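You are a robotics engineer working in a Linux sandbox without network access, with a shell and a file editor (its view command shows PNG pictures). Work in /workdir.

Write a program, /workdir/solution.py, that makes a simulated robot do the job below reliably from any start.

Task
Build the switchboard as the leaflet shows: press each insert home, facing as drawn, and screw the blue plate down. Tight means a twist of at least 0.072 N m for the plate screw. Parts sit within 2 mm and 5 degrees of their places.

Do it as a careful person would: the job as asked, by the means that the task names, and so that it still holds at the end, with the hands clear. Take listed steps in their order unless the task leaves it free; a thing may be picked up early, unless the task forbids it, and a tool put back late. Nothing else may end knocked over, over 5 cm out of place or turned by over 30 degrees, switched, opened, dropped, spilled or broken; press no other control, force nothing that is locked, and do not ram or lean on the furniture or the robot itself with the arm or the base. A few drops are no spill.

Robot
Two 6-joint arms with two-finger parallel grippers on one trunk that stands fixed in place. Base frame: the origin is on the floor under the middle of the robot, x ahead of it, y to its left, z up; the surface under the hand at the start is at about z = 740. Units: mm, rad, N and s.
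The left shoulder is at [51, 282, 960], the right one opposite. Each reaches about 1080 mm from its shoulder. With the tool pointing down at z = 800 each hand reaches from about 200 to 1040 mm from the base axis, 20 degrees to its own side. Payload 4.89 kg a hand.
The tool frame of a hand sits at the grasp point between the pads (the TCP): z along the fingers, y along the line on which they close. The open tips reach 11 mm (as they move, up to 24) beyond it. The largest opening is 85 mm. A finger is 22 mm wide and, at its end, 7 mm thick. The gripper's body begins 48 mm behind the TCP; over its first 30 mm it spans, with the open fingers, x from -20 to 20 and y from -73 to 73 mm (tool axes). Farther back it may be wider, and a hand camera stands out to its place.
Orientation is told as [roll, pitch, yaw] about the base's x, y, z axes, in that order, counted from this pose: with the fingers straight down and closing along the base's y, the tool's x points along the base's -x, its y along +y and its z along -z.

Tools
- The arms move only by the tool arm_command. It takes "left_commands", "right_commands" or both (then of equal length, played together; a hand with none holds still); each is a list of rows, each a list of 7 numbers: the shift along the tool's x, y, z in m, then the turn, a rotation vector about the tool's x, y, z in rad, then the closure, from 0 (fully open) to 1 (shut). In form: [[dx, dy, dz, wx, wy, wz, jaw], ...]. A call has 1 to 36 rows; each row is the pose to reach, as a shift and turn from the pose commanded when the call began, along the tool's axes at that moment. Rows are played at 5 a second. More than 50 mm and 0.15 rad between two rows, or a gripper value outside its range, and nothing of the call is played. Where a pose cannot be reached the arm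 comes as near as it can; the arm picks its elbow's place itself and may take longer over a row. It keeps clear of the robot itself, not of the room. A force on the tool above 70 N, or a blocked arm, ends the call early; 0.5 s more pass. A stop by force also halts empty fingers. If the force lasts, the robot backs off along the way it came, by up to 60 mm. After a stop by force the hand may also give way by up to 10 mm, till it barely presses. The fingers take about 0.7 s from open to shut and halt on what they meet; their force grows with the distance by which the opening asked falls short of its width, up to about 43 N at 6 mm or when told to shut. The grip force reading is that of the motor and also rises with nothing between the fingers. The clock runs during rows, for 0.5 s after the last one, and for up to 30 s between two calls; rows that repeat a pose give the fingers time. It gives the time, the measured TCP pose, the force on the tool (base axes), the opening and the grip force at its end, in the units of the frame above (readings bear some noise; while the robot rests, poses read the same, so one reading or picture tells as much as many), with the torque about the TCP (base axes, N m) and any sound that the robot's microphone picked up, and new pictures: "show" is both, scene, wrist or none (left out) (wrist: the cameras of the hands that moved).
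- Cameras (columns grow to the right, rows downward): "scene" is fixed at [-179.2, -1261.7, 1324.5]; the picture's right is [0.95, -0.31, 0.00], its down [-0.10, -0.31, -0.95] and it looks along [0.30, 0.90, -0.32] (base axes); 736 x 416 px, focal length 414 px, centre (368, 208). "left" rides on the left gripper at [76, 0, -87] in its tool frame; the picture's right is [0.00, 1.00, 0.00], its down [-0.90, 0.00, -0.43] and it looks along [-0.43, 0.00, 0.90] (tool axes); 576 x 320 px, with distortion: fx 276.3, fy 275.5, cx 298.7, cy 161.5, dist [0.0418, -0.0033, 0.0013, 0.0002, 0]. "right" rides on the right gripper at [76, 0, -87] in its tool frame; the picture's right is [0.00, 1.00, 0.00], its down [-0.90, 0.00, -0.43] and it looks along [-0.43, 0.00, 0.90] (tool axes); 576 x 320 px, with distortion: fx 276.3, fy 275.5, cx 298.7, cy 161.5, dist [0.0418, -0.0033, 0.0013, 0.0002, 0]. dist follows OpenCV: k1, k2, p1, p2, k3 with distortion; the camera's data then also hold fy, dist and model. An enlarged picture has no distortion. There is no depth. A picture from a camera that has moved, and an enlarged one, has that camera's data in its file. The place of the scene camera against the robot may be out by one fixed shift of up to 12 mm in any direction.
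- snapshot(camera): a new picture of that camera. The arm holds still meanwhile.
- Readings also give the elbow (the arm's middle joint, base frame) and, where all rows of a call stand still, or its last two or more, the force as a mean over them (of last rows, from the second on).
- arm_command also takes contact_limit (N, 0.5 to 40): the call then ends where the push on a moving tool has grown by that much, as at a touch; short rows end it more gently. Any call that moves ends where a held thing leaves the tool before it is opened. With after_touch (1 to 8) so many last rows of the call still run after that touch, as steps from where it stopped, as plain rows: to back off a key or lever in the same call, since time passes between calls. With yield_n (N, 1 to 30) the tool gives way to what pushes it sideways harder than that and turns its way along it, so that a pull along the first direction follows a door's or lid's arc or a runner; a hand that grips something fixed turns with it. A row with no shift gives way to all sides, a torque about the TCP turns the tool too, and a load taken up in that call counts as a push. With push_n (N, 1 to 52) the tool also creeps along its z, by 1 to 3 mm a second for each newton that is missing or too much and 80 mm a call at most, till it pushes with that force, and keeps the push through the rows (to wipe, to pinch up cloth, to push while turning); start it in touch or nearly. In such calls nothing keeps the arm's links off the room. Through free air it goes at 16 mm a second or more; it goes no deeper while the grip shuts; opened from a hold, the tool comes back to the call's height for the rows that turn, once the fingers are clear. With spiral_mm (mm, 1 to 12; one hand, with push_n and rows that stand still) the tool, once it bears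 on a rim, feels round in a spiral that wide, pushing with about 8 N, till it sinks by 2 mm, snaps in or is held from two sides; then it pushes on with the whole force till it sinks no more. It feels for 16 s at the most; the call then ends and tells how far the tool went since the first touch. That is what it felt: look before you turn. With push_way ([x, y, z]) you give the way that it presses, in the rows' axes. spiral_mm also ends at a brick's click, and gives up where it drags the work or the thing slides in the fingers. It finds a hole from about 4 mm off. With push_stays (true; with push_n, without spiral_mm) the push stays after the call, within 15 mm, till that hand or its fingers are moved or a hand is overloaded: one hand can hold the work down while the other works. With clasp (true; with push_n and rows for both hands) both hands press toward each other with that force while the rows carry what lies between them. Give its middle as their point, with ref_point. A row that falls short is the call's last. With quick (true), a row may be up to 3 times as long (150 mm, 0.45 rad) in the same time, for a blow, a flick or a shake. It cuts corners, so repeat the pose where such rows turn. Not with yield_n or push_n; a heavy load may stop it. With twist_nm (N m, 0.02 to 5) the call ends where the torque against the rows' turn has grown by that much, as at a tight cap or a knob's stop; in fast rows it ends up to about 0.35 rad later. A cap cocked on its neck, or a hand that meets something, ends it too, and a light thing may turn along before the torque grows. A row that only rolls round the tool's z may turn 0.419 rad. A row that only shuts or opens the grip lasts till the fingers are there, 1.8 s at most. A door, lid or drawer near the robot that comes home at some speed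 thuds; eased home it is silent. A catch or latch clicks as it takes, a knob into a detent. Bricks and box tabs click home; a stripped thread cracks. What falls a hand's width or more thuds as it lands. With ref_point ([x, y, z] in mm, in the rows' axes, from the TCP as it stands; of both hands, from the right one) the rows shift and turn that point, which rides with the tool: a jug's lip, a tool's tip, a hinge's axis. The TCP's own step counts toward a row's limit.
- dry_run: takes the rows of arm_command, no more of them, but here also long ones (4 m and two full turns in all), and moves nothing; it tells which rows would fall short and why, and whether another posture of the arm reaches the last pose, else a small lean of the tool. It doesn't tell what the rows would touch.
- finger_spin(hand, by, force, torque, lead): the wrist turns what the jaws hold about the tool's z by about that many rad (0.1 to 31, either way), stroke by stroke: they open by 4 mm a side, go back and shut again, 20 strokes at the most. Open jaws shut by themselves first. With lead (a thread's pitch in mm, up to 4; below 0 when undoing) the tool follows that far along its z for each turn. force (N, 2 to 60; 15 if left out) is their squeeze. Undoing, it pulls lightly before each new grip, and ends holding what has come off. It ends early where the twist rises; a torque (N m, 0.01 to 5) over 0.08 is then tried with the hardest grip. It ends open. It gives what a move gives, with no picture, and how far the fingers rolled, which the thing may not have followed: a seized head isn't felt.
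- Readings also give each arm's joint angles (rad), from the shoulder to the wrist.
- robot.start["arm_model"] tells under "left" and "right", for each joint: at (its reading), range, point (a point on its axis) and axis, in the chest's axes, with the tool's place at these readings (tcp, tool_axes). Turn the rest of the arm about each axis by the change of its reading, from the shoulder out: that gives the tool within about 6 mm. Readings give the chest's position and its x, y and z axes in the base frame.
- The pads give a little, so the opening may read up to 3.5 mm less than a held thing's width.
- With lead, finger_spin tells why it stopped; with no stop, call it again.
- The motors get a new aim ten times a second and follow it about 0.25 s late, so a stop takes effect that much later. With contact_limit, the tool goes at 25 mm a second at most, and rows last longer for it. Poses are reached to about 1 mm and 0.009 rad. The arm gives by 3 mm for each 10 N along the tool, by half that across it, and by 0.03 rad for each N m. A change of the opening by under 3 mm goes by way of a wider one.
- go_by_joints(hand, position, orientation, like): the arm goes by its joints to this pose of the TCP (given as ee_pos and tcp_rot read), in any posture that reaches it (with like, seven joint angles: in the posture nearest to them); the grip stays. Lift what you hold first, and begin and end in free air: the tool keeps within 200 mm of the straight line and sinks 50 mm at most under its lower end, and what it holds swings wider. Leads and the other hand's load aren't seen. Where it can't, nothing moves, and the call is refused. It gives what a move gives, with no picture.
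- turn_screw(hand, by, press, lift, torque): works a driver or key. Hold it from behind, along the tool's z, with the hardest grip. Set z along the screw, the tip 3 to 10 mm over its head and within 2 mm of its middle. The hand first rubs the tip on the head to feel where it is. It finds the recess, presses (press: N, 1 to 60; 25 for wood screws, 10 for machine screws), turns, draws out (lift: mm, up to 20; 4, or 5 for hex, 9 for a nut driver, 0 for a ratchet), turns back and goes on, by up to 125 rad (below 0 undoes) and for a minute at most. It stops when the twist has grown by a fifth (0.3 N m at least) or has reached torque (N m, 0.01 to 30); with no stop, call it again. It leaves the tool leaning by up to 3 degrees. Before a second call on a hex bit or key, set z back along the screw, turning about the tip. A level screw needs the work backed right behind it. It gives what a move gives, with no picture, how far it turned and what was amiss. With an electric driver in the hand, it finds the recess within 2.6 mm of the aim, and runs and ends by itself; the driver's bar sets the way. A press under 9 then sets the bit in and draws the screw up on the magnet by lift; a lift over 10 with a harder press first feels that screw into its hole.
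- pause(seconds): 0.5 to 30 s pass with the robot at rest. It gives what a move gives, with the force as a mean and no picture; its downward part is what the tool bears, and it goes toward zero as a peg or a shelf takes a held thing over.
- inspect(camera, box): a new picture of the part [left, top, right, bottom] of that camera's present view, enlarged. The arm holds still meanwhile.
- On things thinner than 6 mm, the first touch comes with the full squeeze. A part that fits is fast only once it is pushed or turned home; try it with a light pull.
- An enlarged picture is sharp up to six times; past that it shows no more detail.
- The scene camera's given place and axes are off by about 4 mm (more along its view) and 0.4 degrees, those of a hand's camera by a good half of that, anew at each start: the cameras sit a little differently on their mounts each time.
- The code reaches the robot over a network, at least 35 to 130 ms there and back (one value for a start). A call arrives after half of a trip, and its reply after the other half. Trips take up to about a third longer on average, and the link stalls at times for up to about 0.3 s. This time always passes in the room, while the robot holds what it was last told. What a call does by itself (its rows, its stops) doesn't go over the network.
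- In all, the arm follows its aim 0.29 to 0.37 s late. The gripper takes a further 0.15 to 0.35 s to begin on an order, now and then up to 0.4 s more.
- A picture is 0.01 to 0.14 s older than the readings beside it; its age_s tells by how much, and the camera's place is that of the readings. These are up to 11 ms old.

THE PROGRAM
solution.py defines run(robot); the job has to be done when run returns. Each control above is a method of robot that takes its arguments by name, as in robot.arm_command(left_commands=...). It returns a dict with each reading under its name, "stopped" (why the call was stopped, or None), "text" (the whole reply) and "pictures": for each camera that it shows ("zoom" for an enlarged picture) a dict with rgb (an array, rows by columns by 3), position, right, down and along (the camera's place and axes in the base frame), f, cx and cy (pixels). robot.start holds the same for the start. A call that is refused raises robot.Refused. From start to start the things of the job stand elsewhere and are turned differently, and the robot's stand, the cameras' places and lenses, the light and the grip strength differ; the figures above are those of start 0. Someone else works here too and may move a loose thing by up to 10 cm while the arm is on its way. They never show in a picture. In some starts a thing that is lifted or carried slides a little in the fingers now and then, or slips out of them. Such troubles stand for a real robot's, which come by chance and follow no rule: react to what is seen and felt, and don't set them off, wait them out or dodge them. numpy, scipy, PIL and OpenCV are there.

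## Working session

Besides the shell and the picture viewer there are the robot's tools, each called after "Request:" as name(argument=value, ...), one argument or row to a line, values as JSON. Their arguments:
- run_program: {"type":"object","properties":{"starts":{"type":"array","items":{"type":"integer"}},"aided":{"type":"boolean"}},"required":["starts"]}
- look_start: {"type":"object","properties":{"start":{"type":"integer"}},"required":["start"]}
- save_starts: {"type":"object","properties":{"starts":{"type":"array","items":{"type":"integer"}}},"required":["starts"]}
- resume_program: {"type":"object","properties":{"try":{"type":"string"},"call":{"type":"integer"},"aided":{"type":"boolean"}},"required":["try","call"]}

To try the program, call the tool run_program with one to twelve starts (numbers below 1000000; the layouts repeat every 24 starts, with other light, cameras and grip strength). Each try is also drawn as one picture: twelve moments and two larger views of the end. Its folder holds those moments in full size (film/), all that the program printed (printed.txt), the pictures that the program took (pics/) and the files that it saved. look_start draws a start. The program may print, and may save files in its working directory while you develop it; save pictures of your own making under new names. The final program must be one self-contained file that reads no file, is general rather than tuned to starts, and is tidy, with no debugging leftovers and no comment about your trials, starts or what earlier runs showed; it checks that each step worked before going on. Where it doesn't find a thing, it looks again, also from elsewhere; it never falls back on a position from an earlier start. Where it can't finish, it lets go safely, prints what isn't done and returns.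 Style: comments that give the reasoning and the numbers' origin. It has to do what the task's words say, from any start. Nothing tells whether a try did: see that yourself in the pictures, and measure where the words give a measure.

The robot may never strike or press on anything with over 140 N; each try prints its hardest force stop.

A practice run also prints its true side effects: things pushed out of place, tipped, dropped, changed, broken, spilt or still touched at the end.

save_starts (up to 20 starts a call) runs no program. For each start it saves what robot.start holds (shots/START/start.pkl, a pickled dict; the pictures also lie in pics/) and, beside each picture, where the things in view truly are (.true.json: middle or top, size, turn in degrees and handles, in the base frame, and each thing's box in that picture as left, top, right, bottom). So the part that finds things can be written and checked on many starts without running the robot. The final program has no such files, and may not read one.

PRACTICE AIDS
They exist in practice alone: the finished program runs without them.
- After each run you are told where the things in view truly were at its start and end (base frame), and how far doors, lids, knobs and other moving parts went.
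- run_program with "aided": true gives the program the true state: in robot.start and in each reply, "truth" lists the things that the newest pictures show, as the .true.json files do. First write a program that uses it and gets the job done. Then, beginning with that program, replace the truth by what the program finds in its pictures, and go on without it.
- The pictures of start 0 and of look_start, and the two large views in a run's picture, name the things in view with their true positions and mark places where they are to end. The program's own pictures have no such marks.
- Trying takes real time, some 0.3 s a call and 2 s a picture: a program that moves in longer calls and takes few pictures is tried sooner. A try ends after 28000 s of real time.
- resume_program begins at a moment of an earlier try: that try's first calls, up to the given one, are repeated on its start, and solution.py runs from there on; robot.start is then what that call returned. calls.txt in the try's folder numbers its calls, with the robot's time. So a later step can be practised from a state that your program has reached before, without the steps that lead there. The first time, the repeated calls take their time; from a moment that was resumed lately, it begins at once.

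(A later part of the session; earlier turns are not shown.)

Request:
run_program(
  starts=[0,6,14,19,20,21],
  aided=true,
)

```text
start 0: the program ran to its end; ended at 241 s after 161 calls; force stops 0; side effects: none; picture: runs/019_start0/film.png
truly, at the start (base frame, mm): wooden switchboard base middle [752.0, -128.0, 757.0], turned -86.0 degrees; blue face plate middle [764.0, -372.0, 746.0], turned -6.0 degrees; three pin socket middle [780.0, 63.0, 755.0], turned 155.0 degrees; three pin socket middle [747.0, 272.0, 755.0], turned -133.0 degrees; three pin socket middle [903.0, -92.0, 755.0], turned -69.0 degrees; iron regulator middle [931.0, 195.0, 759.0], turned -175.0 degrees; fuse base middle [932.0, 10.0, 755.0], turned 180.0 degrees; red main switch middle [658.0, 209.0, 757.0], turned 134.0 degrees; cream switch middle [640.0, 122.0, 757.0], turned 23.0 degrees; cream switch middle [562.0, 189.0, 757.0], turned -151.0 degrees; cream switch middle [565.0, 256.0, 757.0], turned 20.0 degrees; green pilot lamp middle [827.0, 180.0, 756.0], turned -30.0 degrees; black charging outlet middle [641.0, 43.0, 755.0], turned -14.0 degrees; white fuse bridge middle [641.0, -49.0, 752.0], turned -15.0 degrees; plate screw middle [598.0, -312.0, 750.0], turned 46.0 degrees; plate screw middle [684.0, 27.0, 750.0], turned 26.0 degrees
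truly, at the end (base frame, mm): wooden switchboard base middle [752.0, -128.0, 757.0], turned -86.0 degrees; blue face plate middle [764.0, -372.0, 746.0], turned -6.0 degrees; three pin socket middle [780.0, 63.0, 755.0], turned 155.0 degrees; three pin socket middle [727.0, -56.0, 779.0], turned -131.0 degrees; three pin socket middle [903.0, -92.0, 755.0], turned -69.0 degrees; iron regulator middle [932.0, 195.0, 759.0], turned -173.0 degrees; fuse base middle [932.0, 10.0, 755.0], turned 180.0 degrees; red main switch middle [658.0, 209.0, 757.0], turned 134.0 degrees; cream switch middle [739.0, 128.0, 757.0], turned 2.0 degrees; cream switch middle [562.0, 189.0, 757.0], turned -151.0 degrees; cream switch middle [565.0, 256.0, 757.0], turned 20.0 degrees; green pilot lamp middle [880.0, 161.0, 751.0], turned 126.0 degrees; black charging outlet middle [708.0, 62.0, 751.0], turned 53.0 degrees; white fuse bridge middle [643.0, -49.0, 747.0], turned -36.0 degrees; plate screw middle [598.0, -312.0, 750.0], turned 46.0 degrees; plate screw middle [684.0, 27.0, 750.0], turned 26.0 degrees

start 6: the program ran to its end; ended at 262 s after 169 calls; force stops 0; side effects: none; picture: runs/019_start6/film.png
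truly, at the start (base frame, mm): wooden switchboard base middle [784.0, -143.0, 757.0], turned -97.0 degrees; blue face plate middle [726.0, -431.0, 746.0], turned 1.0 degrees; three pin socket middle [602.0, -39.0, 755.0], turned -106.0 degrees; three pin socket middle [922.0, -38.0, 755.0], turned 102.0 degrees; three pin socket middle [774.0, 293.0, 755.0], turned 167.0 degrees; iron regulator middle [1056.0, 34.0, 759.0], turned -169.0 degrees; fuse base middle [1023.0, 180.0, 755.0], turned 100.0 degrees; red main switch middle [733.0, 225.0, 757.0], turned 24.0 degrees; cream switch middle [927.0, -165.0, 757.0], turned 46.0 degrees; cream switch middle [631.0, 109.0, 757.0], turned 67.0 degrees; cream switch middle [720.0, 72.0, 757.0], turned 173.0 degrees; green pilot lamp middle [869.0, 60.0, 756.0], turned 42.0 degrees; black charging outlet middle [848.0, 120.0, 755.0], turned -97.0 degrees; white fuse bridge middle [637.0, 39.0, 752.0], turned -47.0 degrees; plate screw middle [568.0, -102.0, 750.0], turned 6.0 degrees; plate screw middle [589.0, 10.0, 750.0], turned 94.0 degrees
truly, at the end (base frame, mm): wooden switchboard base middle [784.0, -143.0, 757.0], turned -97.0 degrees; blue face plate middle [726.0, -431.0, 746.0], turned 1.0 degrees; three pin socket middle [602.0, -39.0, 755.0], turned -106.0 degrees; three pin socket middle [922.0, -38.0, 755.0], turned 102.0 degrees; three pin socket middle [763.0, -124.0, 779.0], turned -167.0 degrees; iron regulator middle [1056.0, 34.0, 759.0], turned -169.0 degrees; fuse base middle [1023.0, 180.0, 755.0], turned 100.0 degrees; red main switch middle [790.0, -65.0, 781.0], turned 32.0 degrees; cream switch middle [927.0, -165.0, 757.0], turned 46.0 degrees; cream switch middle [631.0, 109.0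, 757.0], turned 67.0 degrees; cream switch middle [770.0, 68.0, 751.0], turned 46.0 degrees; green pilot lamp middle [910.0, 85.0, 751.0], turned -12.0 degrees; black charging outlet middle [848.0, 120.0, 755.0], turned -97.0 degrees; white fuse bridge middle [637.0, 39.0, 752.0], turned -47.0 degrees; plate screw middle [574.0, -110.0, 743.0], turned 4.0 degrees; plate screw middle [589.0, 10.0, 750.0], turned 94.0 degrees

start 14: the program ran to its end; ended at 215 s after 136 calls; force stops 0; side effects: sb bridge is still touched; picture: runs/019_start14/film.png
truly, at the start (base frame, mm): wooden switchboard base middle [874.0, -199.0, 757.0], turned -60.0 degrees; blue face plate middle [833.0, -449.0, 746.0], turned 5.0 degrees; three pin socket middle [655.0, 228.0, 755.0], turned 62.0 degrees; three pin socket middle [946.0, 283.0, 755.0], turned -84.0 degrees; three pin socket middle [662.0, 18.0, 755.0], turned 93.0 degrees; iron regulator middle [990.0, 56.0, 759.0], turned 56.0 degrees; fuse base middle [803.0, 230.0, 755.0], turned -13.0 degrees; red main switch middle [738.0, 69.0, 757.0], turned -40.0 degrees; cream switch middle [871.0, 140.0, 757.0], turned -91.0 degrees; cream switch middle [842.0, 34.0, 757.0], turned 148.0 degrees; cream switch middle [762.0, -8.0, 757.0], turned -135.0 degrees; green pilot lamp middle [970.0, -4.0, 756.0], turned -97.0 degrees; black charging outlet middle [674.0, -302.0, 755.0], turned -180.0 degrees; white fuse bridge middle [687.0, 94.0, 752.0], turned -168.0 degrees; plate screw middle [870.0, -24.0, 750.0], turned 61.0 degrees; plate screw middle [630.0, -108.0, 750.0], turned -136.0 degrees
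truly, at the end (base frame, mm): wooden switchboard base middle [874.0, -199.0, 757.0], turned -60.0 degrees; blue face plate middle [833.0, -449.0, 746.0], turned 5.0 degrees; three pin socket middle [671.0, 231.0, 755.0], turned 69.0 degrees; three pin socket middle [946.0, 283.0, 755.0], turned -84.0 degrees; three pin socket middle [662.0, 18.0, 755.0], turned 93.0 degrees; iron regulator middle [990.0, 56.0, 759.0], turned 56.0 degrees; fuse base middle [803.0, 230.0, 755.0], turned -13.0 degrees; red main switch middle [767.0, 39.0, 751.0], turned -27.0 degrees; cream switch middle [851.0, 84.0, 751.0], turned 77.0 degrees; cream switch middle [841.0, 31.0, 757.0], turned 147.0 degrees; cream switch middle [762.0, -8.0, 757.0], turned -135.0 degrees; green pilot lamp middle [970.0, -4.0, 756.0], turned -97.0 degrees; black charging outlet middle [674.0, -302.0, 755.0], turned -180.0 degrees; white fuse bridge middle [632.0, -108.0, 771.0], turned -136.0 degrees; plate screw middle [870.0, -24.0, 750.0], turned 61.0 degrees; plate screw middle [631.0, -109.0, 750.0], turned -136.0 degrees

start 19: the program ran to its end; ended at 249 s after 158 calls; force stops 0; side effects: none; picture: runs/019_start19/film.png
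truly, at the start (base frame, mm): wooden switchboard base middle [570.0, 30.0, 757.0], turned -98.0 degrees; blue face plate middle [540.0, -358.0, 746.0], turned 0.0 degrees; three pin socket middle [643.0, 234.0, 755.0], turned -61.0 degrees; three pin socket middle [450.0, 224.0, 755.0], turned 50.0 degrees; three pin socket middle [419.0, 62.0, 755.0], turned -158.0 degrees; iron regulator middle [529.0, 388.0, 759.0], turned 171.0 degrees; fuse base middle [717.0, 83.0, 755.0], turned -154.0 degrees; red main switch middle [394.0, 363.0, 757.0], turned -38.0 degrees; cream switch middle [545.0, 229.0, 757.0], turned 152.0 degrees; cream switch middle [719.0, 215.0, 757.0], turned 73.0 degrees; cream switch middle [619.0, 334.0, 757.0], turned -147.0 degrees; green pilot lamp middle [437.0, 159.0, 756.0], turned -106.0 degrees; black charging outlet middle [866.0, 170.0, 755.0], turned 22.0 degrees; white fuse bridge middle [486.0, 293.0, 752.0], turned 27.0 degrees; plate screw middle [648.0, -191.0, 750.0], turned 65.0 degrees; plate screw middle [591.0, -241.0, 750.0], turned -50.0 degrees
truly, at the end (base frame, mm): wooden switchboard base middle [570.0, 30.0, 757.0], turned -98.0 degrees; blue face plate middle [540.0, -358.0, 746.0], turned 0.0 degrees; three pin socket middle [643.0, 234.0, 755.0], turned -61.0 degrees; three pin socket middle [450.0, 52.0, 755.0], turned -159.0 degrees; iron regulator middle [583.0, 49.0, 783.0], turned 171.0 degrees; fuse base middle [803.0, 152.0, 751.0], turned -93.0 degrees; cream switch middle [600.0, 105.0, 773.0], turned 172.0 degrees; cream switch middle [719.0, 215.0, 757.0], turned 73.0 degrees; cream switch middle [619.0, 334.0, 757.0], turned -147.0 degrees; black charging outlet middle [866.0, 170.0,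 755.0], turned 22.0 degrees; white fuse bridge middle [486.0, 293.0, 752.0], turned 27.0 degrees; plate screw middle [648.0, -191.0, 750.0], turned 65.0 degrees; plate screw middle [639.0, -169.0, 743.0], turned -42.0 degrees; green cell middle [541.0, -717.0, 779.0], turned -90.0 degrees; rusty cell middle [541.0, -669.0, 779.0], turned -90.0 degrees; green cell middle [541.0, -621.0, 779.0], turned -90.0 degrees

start 20: the program ran to its end; ended at 190 s after 128 calls; force stops 0; side effects: none; picture: runs/019_start20/film.png
truly, at the start (base frame, mm): wooden switchboard base middle [905.0, -203.0, 757.0], turned -162.0 degrees; blue face plate middle [907.0, -429.0, 746.0], turned -4.0 degrees; three pin socket middle [1055.0, 96.0, 755.0], turned -19.0 degrees; three pin socket middle [966.0, 91.0, 755.0], turned -180.0 degrees; three pin socket middle [934.0, 162.0, 755.0], turned -94.0 degrees; iron regulator middle [973.0, 14.0, 759.0], turned 16.0 degrees; fuse base middle [791.0, 199.0, 755.0], turned -109.0 degrees; red main switch middle [794.0, 46.0, 757.0], turned -30.0 degrees; cream switch middle [876.0, -37.0, 757.0], turned -95.0 degrees; cream switch middle [787.0, -44.0, 757.0], turned -171.0 degrees; cream switch middle [808.0, 272.0, 757.0], turned 152.0 degrees; green pilot lamp middle [859.0, 191.0, 756.0], turned 66.0 degrees; black charging outlet middle [726.0, 263.0, 755.0], turned -154.0 degrees; white fuse bridge middle [1055.0, -50.0, 752.0], turned 71.0 degrees; plate screw middle [911.0, 84.0, 750.0], turned -25.0 degrees; plate screw middle [739.0, 22.0, 750.0], turned -168.0 degrees
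truly, at the end (base frame, mm): wooden switchboard base middle [905.0, -203.0, 757.0], turned -162.0 degrees; blue face plate middle [907.0, -429.0, 746.0], turned -4.0 degrees; three pin socket middle [1055.0, 96.0, 755.0], turned -19.0 degrees; three pin socket middle [966.0, 91.0, 755.0], turned -180.0 degrees; three pin socket middle [939.0, 160.0, 755.0], turned -99.0 degrees; iron regulator middle [973.0, 14.0, 759.0], turned 16.0 degrees; fuse base middle [791.0, 199.0, 755.0], turned -109.0 degrees; red main switch middle [731.0, 309.0, 751.0], turned 50.0 degrees; cream switch middle [876.0, -37.0, 757.0], turned -95.0 degrees; cream switch middle [787.0, -44.0, 757.0], turned -171.0 degrees; cream switch middle [902.0, 209.0, 751.0], turned -159.0 degrees; green pilot lamp middle [859.0, 187.0, 756.0], turned 60.0 degrees; black charging outlet middle [691.0, 223.0, 751.0], turned 26.0 degrees; white fuse bridge middle [1055.0, -50.0, 752.0], turned 71.0 degrees; plate screw middle [739.0, 22.0, 750.0], turned -168.0 degrees; plate screw middle [705.0, 51.0, 750.0], turned -158.0 degrees

start 21: the program ran to its end; ended at 272 s after 169 calls; force stops 0; side effects: none; picture: runs/019_start21/film.png
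truly, at the start (base frame, mm): wooden switchboard base middle [708.0, -53.0, 757.0], turned -88.0 degrees; blue face plate middle [741.0, -294.0, 746.0], turned -6.0 degrees; three pin socket middle [859.0, 438.0, 755.0], turned -141.0 degrees; three pin socket middle [785.0, 383.0, 755.0], turned 2.0 degrees; three pin socket middle [827.0, 189.0, 755.0], turned -159.0 degrees; iron regulator middle [954.0, 226.0, 759.0], turned -64.0 degrees; fuse base middle [752.0, 240.0, 755.0], turned 41.0 degrees; red main switch middle [671.0, 266.0, 757.0], turned -21.0 degrees; cream switch middle [830.0, -171.0, 757.0], turned -86.0 degrees; cream switch middle [669.0, 113.0, 757.0], turned -105.0 degrees; cream switch middle [621.0, 385.0, 757.0], turned -113.0 degrees; green pilot lamp middle [595.0, 272.0, 756.0], turned 172.0 degrees; black charging outlet middle [874.0, 19.0, 755.0], turned 163.0 degrees; white fuse bridge middle [1049.0, 240.0, 752.0], turned 34.0 degrees; plate screw middle [834.0, 68.0, 750.0], turned -43.0 degrees; plate screw middle [751.0, 158.0, 750.0], turned 55.0 degrees
truly, at the end (base frame, mm): wooden switchboard base middle [708.0, -53.0, 757.0], turned -88.0 degrees; blue face plate middle [741.0, -294.0, 746.0], turned -6.0 degrees; three pin socket middle [859.0, 438.0, 755.0], turned -141.0 degrees; three pin socket middle [785.0, 383.0, 755.0], turned 2.0 degrees; three pin socket middle [684.0, 10.0, 779.0], turned -160.0 degrees; iron regulator middle [954.0, 226.0, 759.0], turned -64.0 degrees; fuse base middle [756.0, 237.0, 755.0], turned 43.0 degrees; red main switch middle [707.0, 257.0, 751.0], turned 111.0 degrees; cream switch middle [830.0, -171.0, 757.0], turned -86.0 degrees; cream switch middle [669.0, 113.0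, 757.0], turned -105.0 degrees; green pilot lamp middle [677.0, 282.0, 751.0], turned -5.0 degrees; black charging outlet middle [874.0, 19.0, 755.0], turned 163.0 degrees; white fuse bridge middle [1049.0, 240.0, 752.0], turned 34.0 degrees; plate screw middle [713.0, 190.0, 743.0], turned -171.0 degrees; plate screw middle [562.0, 96.0, 750.0], turned 145.0 degrees; yellow phone middle [630.0, 515.0, 748.0], turned -178.0 degrees
```

```bash
cd /workdir; for d in runs/019_*; do echo $d; cat $d/out.txt | cut -c1-200; done
```

```text
runs/019_start0
cal right [ 1.35  2.76  4.15  0.04  0.09 -0.14] [ 752.2  -128.27  740.24   -0.      0.    -86.31] 0.9937275985663082 5
cal left [-1.05 -3.7  -0.12  0.02 -0.16  0.08] [ 752.53 -127.43  739.27    0.     -0.    -86.42] 0.9901123595505618 5
cream switch Trouble('the left arm stopped short (None)')
runs/019_start14
cal right [-0.14 -0.72 -2.24  0.03 -0.34  0.04] [ 874.   -199.22  741.26   -0.01    0.01  -60.53] 0.9943206640454347 5
cal left [ 0.12 -0.15  3.89  0.21  0.01  0.13] [ 873.42 -199.93  740.08    0.03    0.01  -60.56] 0.994447015270708 5
main switch Trouble('the left arm stopped short (None)')
fuse bridge Trouble('the left arm stopped short (None)')
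screw Trouble('the left arm stopped short (None)')
runs/019_start19
cal right [ 1.02 -0.32  2.93 -0.25  0.24 -0.23] [569.72  29.46 740.66  -0.    -0.   -98.27] 0.9955416852429781 5
cal left [ 3.37 -1.53  0.43 -0.07  0.21 -0.04] [568.9   29.48 740.5   -0.01   0.01 -98.53] 0.9959677419354839 5
socket Trouble('the left arm stopped short (stopped in row 3 (left hand): the held thing left the tool; the commanded pose is now the measured one)')
runs/019_start20
cal right [ 1.49 -0.19  2.76 -0.23  0.3  -0.34] [ 904.93 -203.46  740.      0.      0.   -161.46] 0.9832615973218556 5
cal left [-0.78 -1.2   1.77  0.19  0.13 -0.01] [ 903.91 -203.38  741.93   -0.     -0.   -161.68] 0.9869402985074627 5
main switch Trouble('the left arm stopped short (None)')
screw Trouble('the left arm stopped short (None)')
fuse base Trouble('the left arm stopped short (None)')
runs/019_start21
cal right [ 1.04 -0.1  -2.48 -0.18  0.09  0.37] [707.5  -52.72 741.07  -0.     0.   -88.43] 0.9858156028368794 5
cal left [-1.65  1.65 -2.42 -0.03 -0.05  0.27] [707.52 -51.75 740.3   -0.    -0.   -88.28] 0.987603305785124 5
runs/019_start6
cal right [-0.45 -3.13 -7.31  0.03 -0.03 -0.16] [ 783.14 -143.11  740.87   -0.01    0.    -96.55] 0.9921431689218682 5
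cal left [ 0.19  0.33  2.55 -0.2  -0.01  0.14] [ 782.83 -142.33  741.96   -0.      0.    -96.66] 0.9902091677792613 5
```

```bash
cd /workdir && ls -la . src dev && cat dev/mk.sh && cat src/10_basics.py src/20_shapes.py
```

```text
.:
total 80
drwxr-xr-x 10 agent agent  4096 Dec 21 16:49 .
drwxr-xr-x 22 root  root   4096 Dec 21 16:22 ..
drwxr-xr-x  2 agent agent  4096 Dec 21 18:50 __pycache__
drwxr-xr-x  2 agent agent  4096 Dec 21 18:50 dev
drwxr-xr-x  2 agent agent  4096 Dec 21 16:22 pics
drwxr-xr-x 26 agent agent  4096 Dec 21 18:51 runs
drwxr-xr-x 26 agent agent  4096 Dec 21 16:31 shots
-rw-r--r--  1 agent agent 37703 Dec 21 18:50 solution.py
drwxr-xr-x  2 agent agent  4096 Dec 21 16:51 src
drwxr-xr-x  3 agent agent  4096 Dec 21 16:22 start0
drwxr-xr-x  2 agent agent  4096 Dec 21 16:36 v

dev:
total 160
drwxr-xr-x  2 agent agent  4096 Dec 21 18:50 .
drwxr-xr-x 10 agent agent  4096 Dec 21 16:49 ..
-rw-r--r--  1 agent agent 33303 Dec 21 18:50 S.py
-rw-r--r--  1 agent agent  3288 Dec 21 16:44 core1.py
-rw-r--r--  1 agent agent  1501 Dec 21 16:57 dbg.py
-rw-r--r--  1 agent agent  2064 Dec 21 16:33 lib0.py
-rw-r--r--  1 agent agent  1320 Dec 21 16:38 m1.py
-rw-r--r--  1 agent agent  1306 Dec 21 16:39 m2.py
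-rw-r--r--  1 agent agent  3164 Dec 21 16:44 m3.py
-rw-r--r--  1 agent agent  1777 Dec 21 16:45 m4.py
-rwxr-xr-x  1 agent agent   228 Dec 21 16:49 mk.sh
-rw-r--r--  1 agent agent   669 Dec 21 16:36 mont.py
-rw-r--r--  1 agent agent  1102 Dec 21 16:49 t1.py
-rw-r--r--  1 agent agent   973 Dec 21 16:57 t2.py
-rw-r--r--  1 agent agent  1384 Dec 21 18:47 t3.py
-rw-r--r--  1 agent agent   877 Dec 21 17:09 x1.py
-rw-r--r--  1 agent agent  4816 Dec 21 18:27 x10.py
-rw-r--r--  1 agent agent  3523 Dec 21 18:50 x11.py
-rw-r--r--  1 agent agent  1287 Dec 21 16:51 x2.py
-rw-r--r--  1 agent agent  1217 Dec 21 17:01 x3.py
-rw-r--r--  1 agent agent  4203 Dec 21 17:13 x4.py
-rw-r--r--  1 agent agent  2514 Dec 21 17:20 x4h.py
-rw-r--r--  1 agent agent  3277 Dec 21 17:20 x5.py
-rw-r--r--  1 agent agent  6986 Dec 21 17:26 x6.py
-rw-r--r--  1 agent agent  4935 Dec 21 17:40 x7.py
-rw-r--r--  1 agent agent  4398 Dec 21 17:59 x8.py
-rw-r--r--  1 agent agent  1601 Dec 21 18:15 x9.py

src:
total 48
drwxr-xr-x  2 agent agent  4096 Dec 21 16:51 .
drwxr-xr-x 10 agent agent  4096 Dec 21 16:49 ..
-rw-r--r--  1 agent agent  1700 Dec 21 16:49 10_basics.py
-rw-r--r--  1 agent agent 11528 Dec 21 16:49 20_shapes.py
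-rw-r--r--  1 agent agent  8840 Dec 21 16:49 30_vision.py
-rw-r--r--  1 agent agent  9734 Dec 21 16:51 40_arm.py
#!/bin/bash
# usage: mk.sh [extra files]; builds solution.py from src plus extras, and dev/S.py for offline use
cd /workdir; cat src/*.py "$@" > solution.py; cat src/*.py dev/dbg.py > dev/S.py; python3 -m py_compile solution.py
"""Builds the switchboard of the leaflet: twelve inserts, the blue plate and its four screws.

Units are mm, rad, N and s.  A pose is a 4 x 4 matrix.  A thing's own frame has its origin in
the middle of its underside, z up, and y toward the side that the leaflet draws at the top.
"""
import itertools
import math

import cv2
import numpy as np
from scipy.ndimage import gaussian_filter1d
from scipy.optimize import least_squares
from scipy.spatial.transform import Rotation

TABLE = 740.0                                   # height of the bench, as the task gives it
UP = np.array([0.0, 0.0, 1.0])


# ------------------------------------------------------------------------------------ poses

def shift(x=0.0, y=0.0, z=0.0):
    pose = np.eye(4)
    pose[:3, 3] = x, y, z
    return pose


def turn(x=0.0, y=0.0, z=0.0):
    """The turn by a rotation vector."""
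    pose = np.eye(4)
    pose[:3, :3] = cv2.Rodrigues(np.array([x, y, z], float))[0]
    return pose


def inverse(pose):
    return np.linalg.inv(pose)


def carry(pose, points):
    return np.asarray(points, float) @ pose[:3, :3].T + pose[:3, 3]


def rotation_of(pose):
    return Rotation.from_matrix(pose[:3, :3]).as_rotvec()


def yaw_of(pose):
    return math.atan2(-pose[0, 1], pose[1, 1])


def wrap(angle):
    return (angle + math.pi) % (2 * math.pi) - math.pi


def norm(vector):
    return float(np.linalg.norm(vector))


def gap(a, b):
    """Distance and angle between two poses."""
    return norm(a[:3, 3] - b[:3, 3]), norm(rotation_of(inverse(a) @ b))


def on_table(x, y, yaw=0.0):
    return shift(x, y, TABLE) @ turn(z=yaw)


DOWN = np.diag([-1.0, 1.0, -1.0, 1.0])          # the tool with roll, pitch and yaw at 0


# ----------------------------------------------------------------------------------- shapes

# Colours as a camera shows them, as a share of the bare bench's colour.
BENCH = (1.0, 1.0, 1.0)
CREAM = (1.08, 1.04, 0.97)
WHITE = (1.08, 1.07, 1.1)
BLACK = (0.27, 0.27, 0.3)
GREY = (0.46, 0.46, 0.52)
STEEL = (0.62, 0.62, 0.64)
RED = (0.88, 0.3, 0.3)
GREEN = (0.3, 0.78, 0.36)
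BLUE = (0.3, 0.48, 0.85)
SKY = (0.35, 0.72, 1.0)
WOOD = (0.7, 0.42, 0.3)
BRASS = (1.1, 0.9, 0.4)
SIDE_LIGHT = 0.74                               # an upright face against one that looks up


class Shape:
    """A thing as coloured blocks and upright rods, with points along their edges."""

    def __init__(self, name, size, spacing=2.5, facings=1):
        self.name, self.size = name, np.array(size, float)
        self.spacing = spacing                  # between edge points
        self.facings = facings                  # 2 if it looks the same after half a turn
        self.blocks, self.rods = np.zeros((0, 9)), np.zeros((0, 8))
        self.points, self.tangents = np.zeros((0, 3)), np.zeros((0, 3))

    def add_edge(self, points, tangents):
        self.points = np.vstack([self.points, points])
        self.tangents = np.vstack([self.tangents, np.broadcast_to(tangents, points.shape)])

    def block(self, x, y, width, length, bottom, top, colour, edges=True):
        low = np.array([x - width / 2, y - length / 2, bottom])
        high = np.array([x + width / 2, y + length / 2, top])
        self.blocks = np.vstack([self.blocks, [*low, *high, *colour]])
        flat = top - bottom < 0.5               # a print has one outline, not two
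        for axis in range((2 if flat else 3) if edges else 0):
            count = max(1, round((high - low)[axis] / self.spacing))
            ends = [(low[k],) if k == axis else (top,) if flat and k == 2 else (low[k], high[k])
                    for k in range(3)]
            for start in itertools.product(*ends):
                steps = (np.arange(count) + 0.5) / count * (high - low)[axis]
                self.add_edge(start + np.outer(steps, np.eye(3)[axis]), np.eye(3)[axis])
        return self

    def rod(self, x, y, radius, bottom, top, colour):
        self.rods = np.vstack([self.rods, [x, y, radius, bottom, top, *colour]])
        angle = np.linspace(0, 2 * math.pi, max(12, round(7 * radius / self.spacing)), False)
        c, s = np.cos(angle), np.sin(angle)
        for z in (top,) if top - bottom < 0.5 else (bottom, top):
            self.add_edge(np.c_[x + radius * c, y + radius * s, z + 0 * c], np.c_[-s, c, 0 * c])
        return self

    def outline(self, eye):
        """Edge points and their directions, with the flanks of the rods as seen from eye."""
        points, tangents = [self.points], [self.tangents]
        for x, y, radius, bottom, top in self.rods[:, :5]:
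            distance = math.hypot(eye[0] - x, eye[1] - y)
            if top - bottom > 2 and distance > 2 * radius:
                z = np.arange(bottom + 0.8, top - 0.5, self.spacing / 2)
                for side in (-1, 1):
                    a = math.atan2(eye[1] - y, eye[0] - x) + side * math.acos(radius / distance)
                    points.append(np.outer(z, UP) + [x + radius * math.cos(a),
                                                     y + radius * math.sin(a), 0])
                    tangents.append(np.tile(UP, (len(z), 1)))
        return np.vstack(points), np.vstack(tangents)

    def cast(self, eye, rays, up):
        """How far each ray (own frame) goes till it meets the thing, and the colour there."""
        rays = np.where(abs(rays) < 1e-9, 1e-9, rays)
        depths, lights = [], []
        if len(self.blocks):
            enter, leave, rise = -np.inf, np.inf, 0.0
            for axis in range(3):
                a = (self.blocks[:, axis] - eye[axis]) / rays[:, axis, None]
                b = (self.blocks[:, axis + 3] - eye[axis]) / rays[:, axis, None]
                near = np.minimum(a, b)
                rise = np.where(near > enter, -np.sign(rays[:, axis, None]) * up[axis], rise)
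                enter, leave = np.maximum(enter, near), np.minimum(leave, np.maximum(a, b))
            depths.append(np.where((enter < leave) & (enter > 0), enter, np.inf))
            lights.append(rise)
        if len(self.rods):
            x, y, radius, bottom, top = self.rods[:, :5].T
            dx, dy, dz = rays.T[:, :, None]
            level = dx * dx + dy * dy
            middle = ((x - eye[0]) * dx + (y - eye[1]) * dy) / level
            inside = middle ** 2 - ((x - eye[0]) ** 2 + (y - eye[1]) ** 2 - radius ** 2) / level
            half = np.sqrt(np.maximum(inside, 0))
            a, b = (bottom - eye[2]) / dz, (top - eye[2]) / dz
            enter = np.maximum(middle - half, np.minimum(a, b))
            leave = np.minimum(middle + half, np.maximum(a, b))
            depths.append(np.where((enter < leave) & (enter > 0), enter, np.inf))
            lights.append(np.where(enter > middle - half, -np.sign(dz) * up[2], 0.0))
        depths, lights = np.hstack(depths), np.hstack(lights)
        first, index = depths.argmin(1), np.arange(len(rays))
        light = SIDE_LIGHT + (1 - SIDE_LIGHT) * np.clip(lights[index, first], 0, 1)
        colours = np.vstack([self.blocks[:, 6:], self.rods[:, 5:]])
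        return depths[index, first], colours[first] * light[:, None]


# All sizes below were measured in enlarged pictures taken from several sides.
WIDE, NARROW = 44.6, 21.6                       # an insert's footprint: WIDE long, either across
FOOT, CAP = 14.0, 30.0                          # tops of its dark foot and of its cap
PRINT = 0.05                                    # thickness given to a print or a painted hole


def insert_shape(name, width, height, colour, facings=1):
    shape = Shape(name, (width, WIDE, height), facings=facings)
    shape.block(0, 0, width, WIDE, 0, FOOT, BLACK)
    return shape.block(0, 0, width, WIDE, FOOT, CAP, colour) if colour else shape


def socket_shape():
    shape = insert_shape("socket", WIDE, CAP, CREAM)
    for x, y, radius in (0, 11, 3.7), (-9.5, -9.3, 2.8), (9.5, -9.3, 2.8):
        shape.rod(x, y, radius, CAP, CAP + PRINT, BLACK)
    return shape


def regulator_shape():
    shape = insert_shape("regulator", WIDE, 39, CREAM).rod(0, 0, 11.7, CAP, 39, GREY)
    return shape.block(0, 6.2, 3.2, 10.4, 39, 39 + PRINT, WHITE)


def switch_shape(name, colour, mark):
    # The rocker slopes, so only its raised end is modelled, and only the mark's edges are used.
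    shape = insert_shape(name, NARROW, 34, colour).block(0, 12, 18, 12, CAP, 33.2, colour, False)
    return shape.block(0, 13, 12, 5, 33.2, 33.2 + PRINT, mark)


def lamp_shape():
    return insert_shape("pilot lamp", NARROW, 32, CREAM, 2).block(0, 0, 13, 26, CAP, 31.6, GREEN)


def outlet_shape():
    shape = insert_shape("charging outlet", NARROW, CAP, BLACK, 2)
    for y in -10, 10:
        shape.block(0, y, 14, 6.5, CAP, CAP + PRINT, WHITE)
        shape.block(0, y, 12.4, 4.8, CAP, CAP + 2 * PRINT, BLACK, False)
        shape.block(0, y, 11, 2, CAP, CAP + 3 * PRINT, BLUE, False)
    return shape


FUSE_FLOOR = 18.0                               # the floor of the fuse base's pocket


def fuse_base_shape():
    shape = insert_shape("fuse base", NARROW, CAP, None, 2)
    shape.block(0, 0, NARROW, WIDE, FOOT, FUSE_FLOOR, CREAM)
    shape.block(0, 0, 15, 33, FUSE_FLOOR, FUSE_FLOOR + PRINT, np.multiply(CREAM, 0.75), False)
    for side in -1, 1:
        shape.block(side * 9.1, 0, 3.4, WIDE, FUSE_FLOOR, CAP, CREAM)
        shape.block(0, side * 19.35, NARROW, 5.9, FUSE_FLOOR, CAP, CREAM)
    return shape


def bridge_shape():
    shape = Shape("fuse bridge", (14, 32, 24), 2.0, 2).block(0, 0, 13.8, 31.8, 0, 24, WHITE)
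    return shape.block(0, 0, 5, 26, 24, 24 + PRINT, BLUE)


SHANK, HEAD = 16.0, 4.3                         # lengths of an M5 plate screw


def screw_shape():
    shape = Shape("screw", (9, 9, SHANK + HEAD), 1.2)
    shape.rod(0, 0, 2.5, 0.4, SHANK, np.multiply(STEEL, 0.85))
    return shape.rod(0, 0, 4.5, SHANK, SHANK + HEAD - 0.8, STEEL)


RIM, FLOOR, BAY_TOP = 34.0, 14.0, 25.0          # heights in the base: frame, bay floor, bay walls
ROW = 34.0                                      # the two rows lie at y = +ROW and -ROW
WIDE_BAYS = [(x, ROW) for x in (-78, -26, 26, 78)]
NARROW_BAYS = [(x, -ROW) for x in range(-87, 88, 29)]
HOLES = [(-114, -66), (114, 66), (114, -66), (-114, 66)]        # crosswise, as one tightens them


def base_shape():
    shape = Shape("base", (244, 148, RIM), 5.0)
    shape.block(0, 0, 212, 122, 0, FLOOR, BLACK, False)
    for side in -1, 1:
        shape.block(0, side * 67.5, 244, 13, 0, RIM, WOOD)
        shape.block(side * 114, 0, 16, 148, 0, RIM, WOOD)
    for x, y in HOLES:
        shape.rod(x, y, 2.4, RIM, RIM + PRINT, (0.1, 0.1, 0.1))
    for bays, width in (WIDE_BAYS, WIDE), (NARROW_BAYS, NARROW):
        row = bays[0][1]
        for side in -1, 1:
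            shape.block(0, row + side * 11, 200, 3.9, FLOOR, FLOOR + PRINT, BRASS)
            shape.block(0, row + side * 24, 204, 3, FLOOR, BAY_TOP, BLACK, False)
        pitch = bays[1][0] - bays[0][0]
        for x in np.arange(len(bays) + 1) * pitch + bays[0][0] - pitch / 2:
            shape.block(x, row, pitch - width - 0.6, 45, FLOOR, BAY_TOP - 1, BLACK, False)
    return shape


SHEET, RIB, RIB_TOP = 3.0, 7.0, 12.0            # the plate's thickness; its rib's width and top


def plate_shape():
    shape = Shape("plate", (244, 148, RIB_TOP), 5.0)
    shape.block(0, 0, 240, 21.6, 0, SHEET, SKY).block(0, 0, 150, RIB, SHEET, RIB_TOP, SKY)
    for side in -1, 1:
        shape.block(0, side * 65.6, 244, 16.8, 0, SHEET, SKY)
    for bays, window in (WIDE_BAYS, 46.4), (NARROW_BAYS, 23.4):
        sides = [-122] + [x + k * window / 2 for x, _ in bays for k in (-1, 1)] + [122]
        for left, right in zip(sides[::2], sides[1::2]):
            shape.block((left + right) / 2, bays[0][1], right - left, 68, 0, SHEET, SKY)
    for x, y in HOLES:
        shape.rod(x, y, 2.9, SHEET, SHEET + PRINT, (0.6, 0.6, 0.6))
    return shape


SOCKET, REGULATOR, FUSE_BASE = socket_shape(), regulator_shape(), fuse_base_shape()
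MAIN_SWITCH = switch_shape("main switch", RED, WHITE)
SWITCH = switch_shape("cream switch", CREAM, RED)
LAMP, OUTLET, BRIDGE, SCREW = lamp_shape(), outlet_shape(), bridge_shape(), screw_shape()
BASE, PLATE = base_shape(), plate_shape()

# The leaflet's steps 2 to 6 in their order: each insert with its seat in the base's frame.
INSERTS = [(shape, shift(*bay, FLOOR)) for shape, bay in zip(
    [SOCKET, SOCKET, SOCKET, REGULATOR,
     FUSE_BASE, MAIN_SWITCH, SWITCH, SWITCH, SWITCH, LAMP, OUTLET], WIDE_BAYS + NARROW_BAYS)]
INSERTS.append((BRIDGE, shift(*NARROW_BAYS[0], FLOOR + FUSE_FLOOR)))


def tip_depth(opening):
    """How far the finger tips reach beyond the TCP (felt on the bench at these openings)."""
    return float(np.interp(opening, [0, 13, 25, 42, 55, 68, 85],
                           [23.9, 24.2, 24.0, 22.2, 19.8, 16.8, 10.9]))


def finger_shape(opening):
    """The fingers and their links in the tool's frame, for what they hide in a picture."""
    shape, tip = Shape("fingers", (0, 0, 0)), tip_depth(opening)
    for side in -1, 1:
        shape.block(0, side * (opening / 2 + 4.5), 23, 9, tip - 15, tip + 0.5, BLACK, False)
        shape.block(0, side * (opening / 2 + 9), 23, 18, tip - 40, tip - 15, BLACK, False)
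        shape.block(0, side * (opening / 2 + 30), 40, 60, -70, tip - 38, BLACK, False)
    return shape
```

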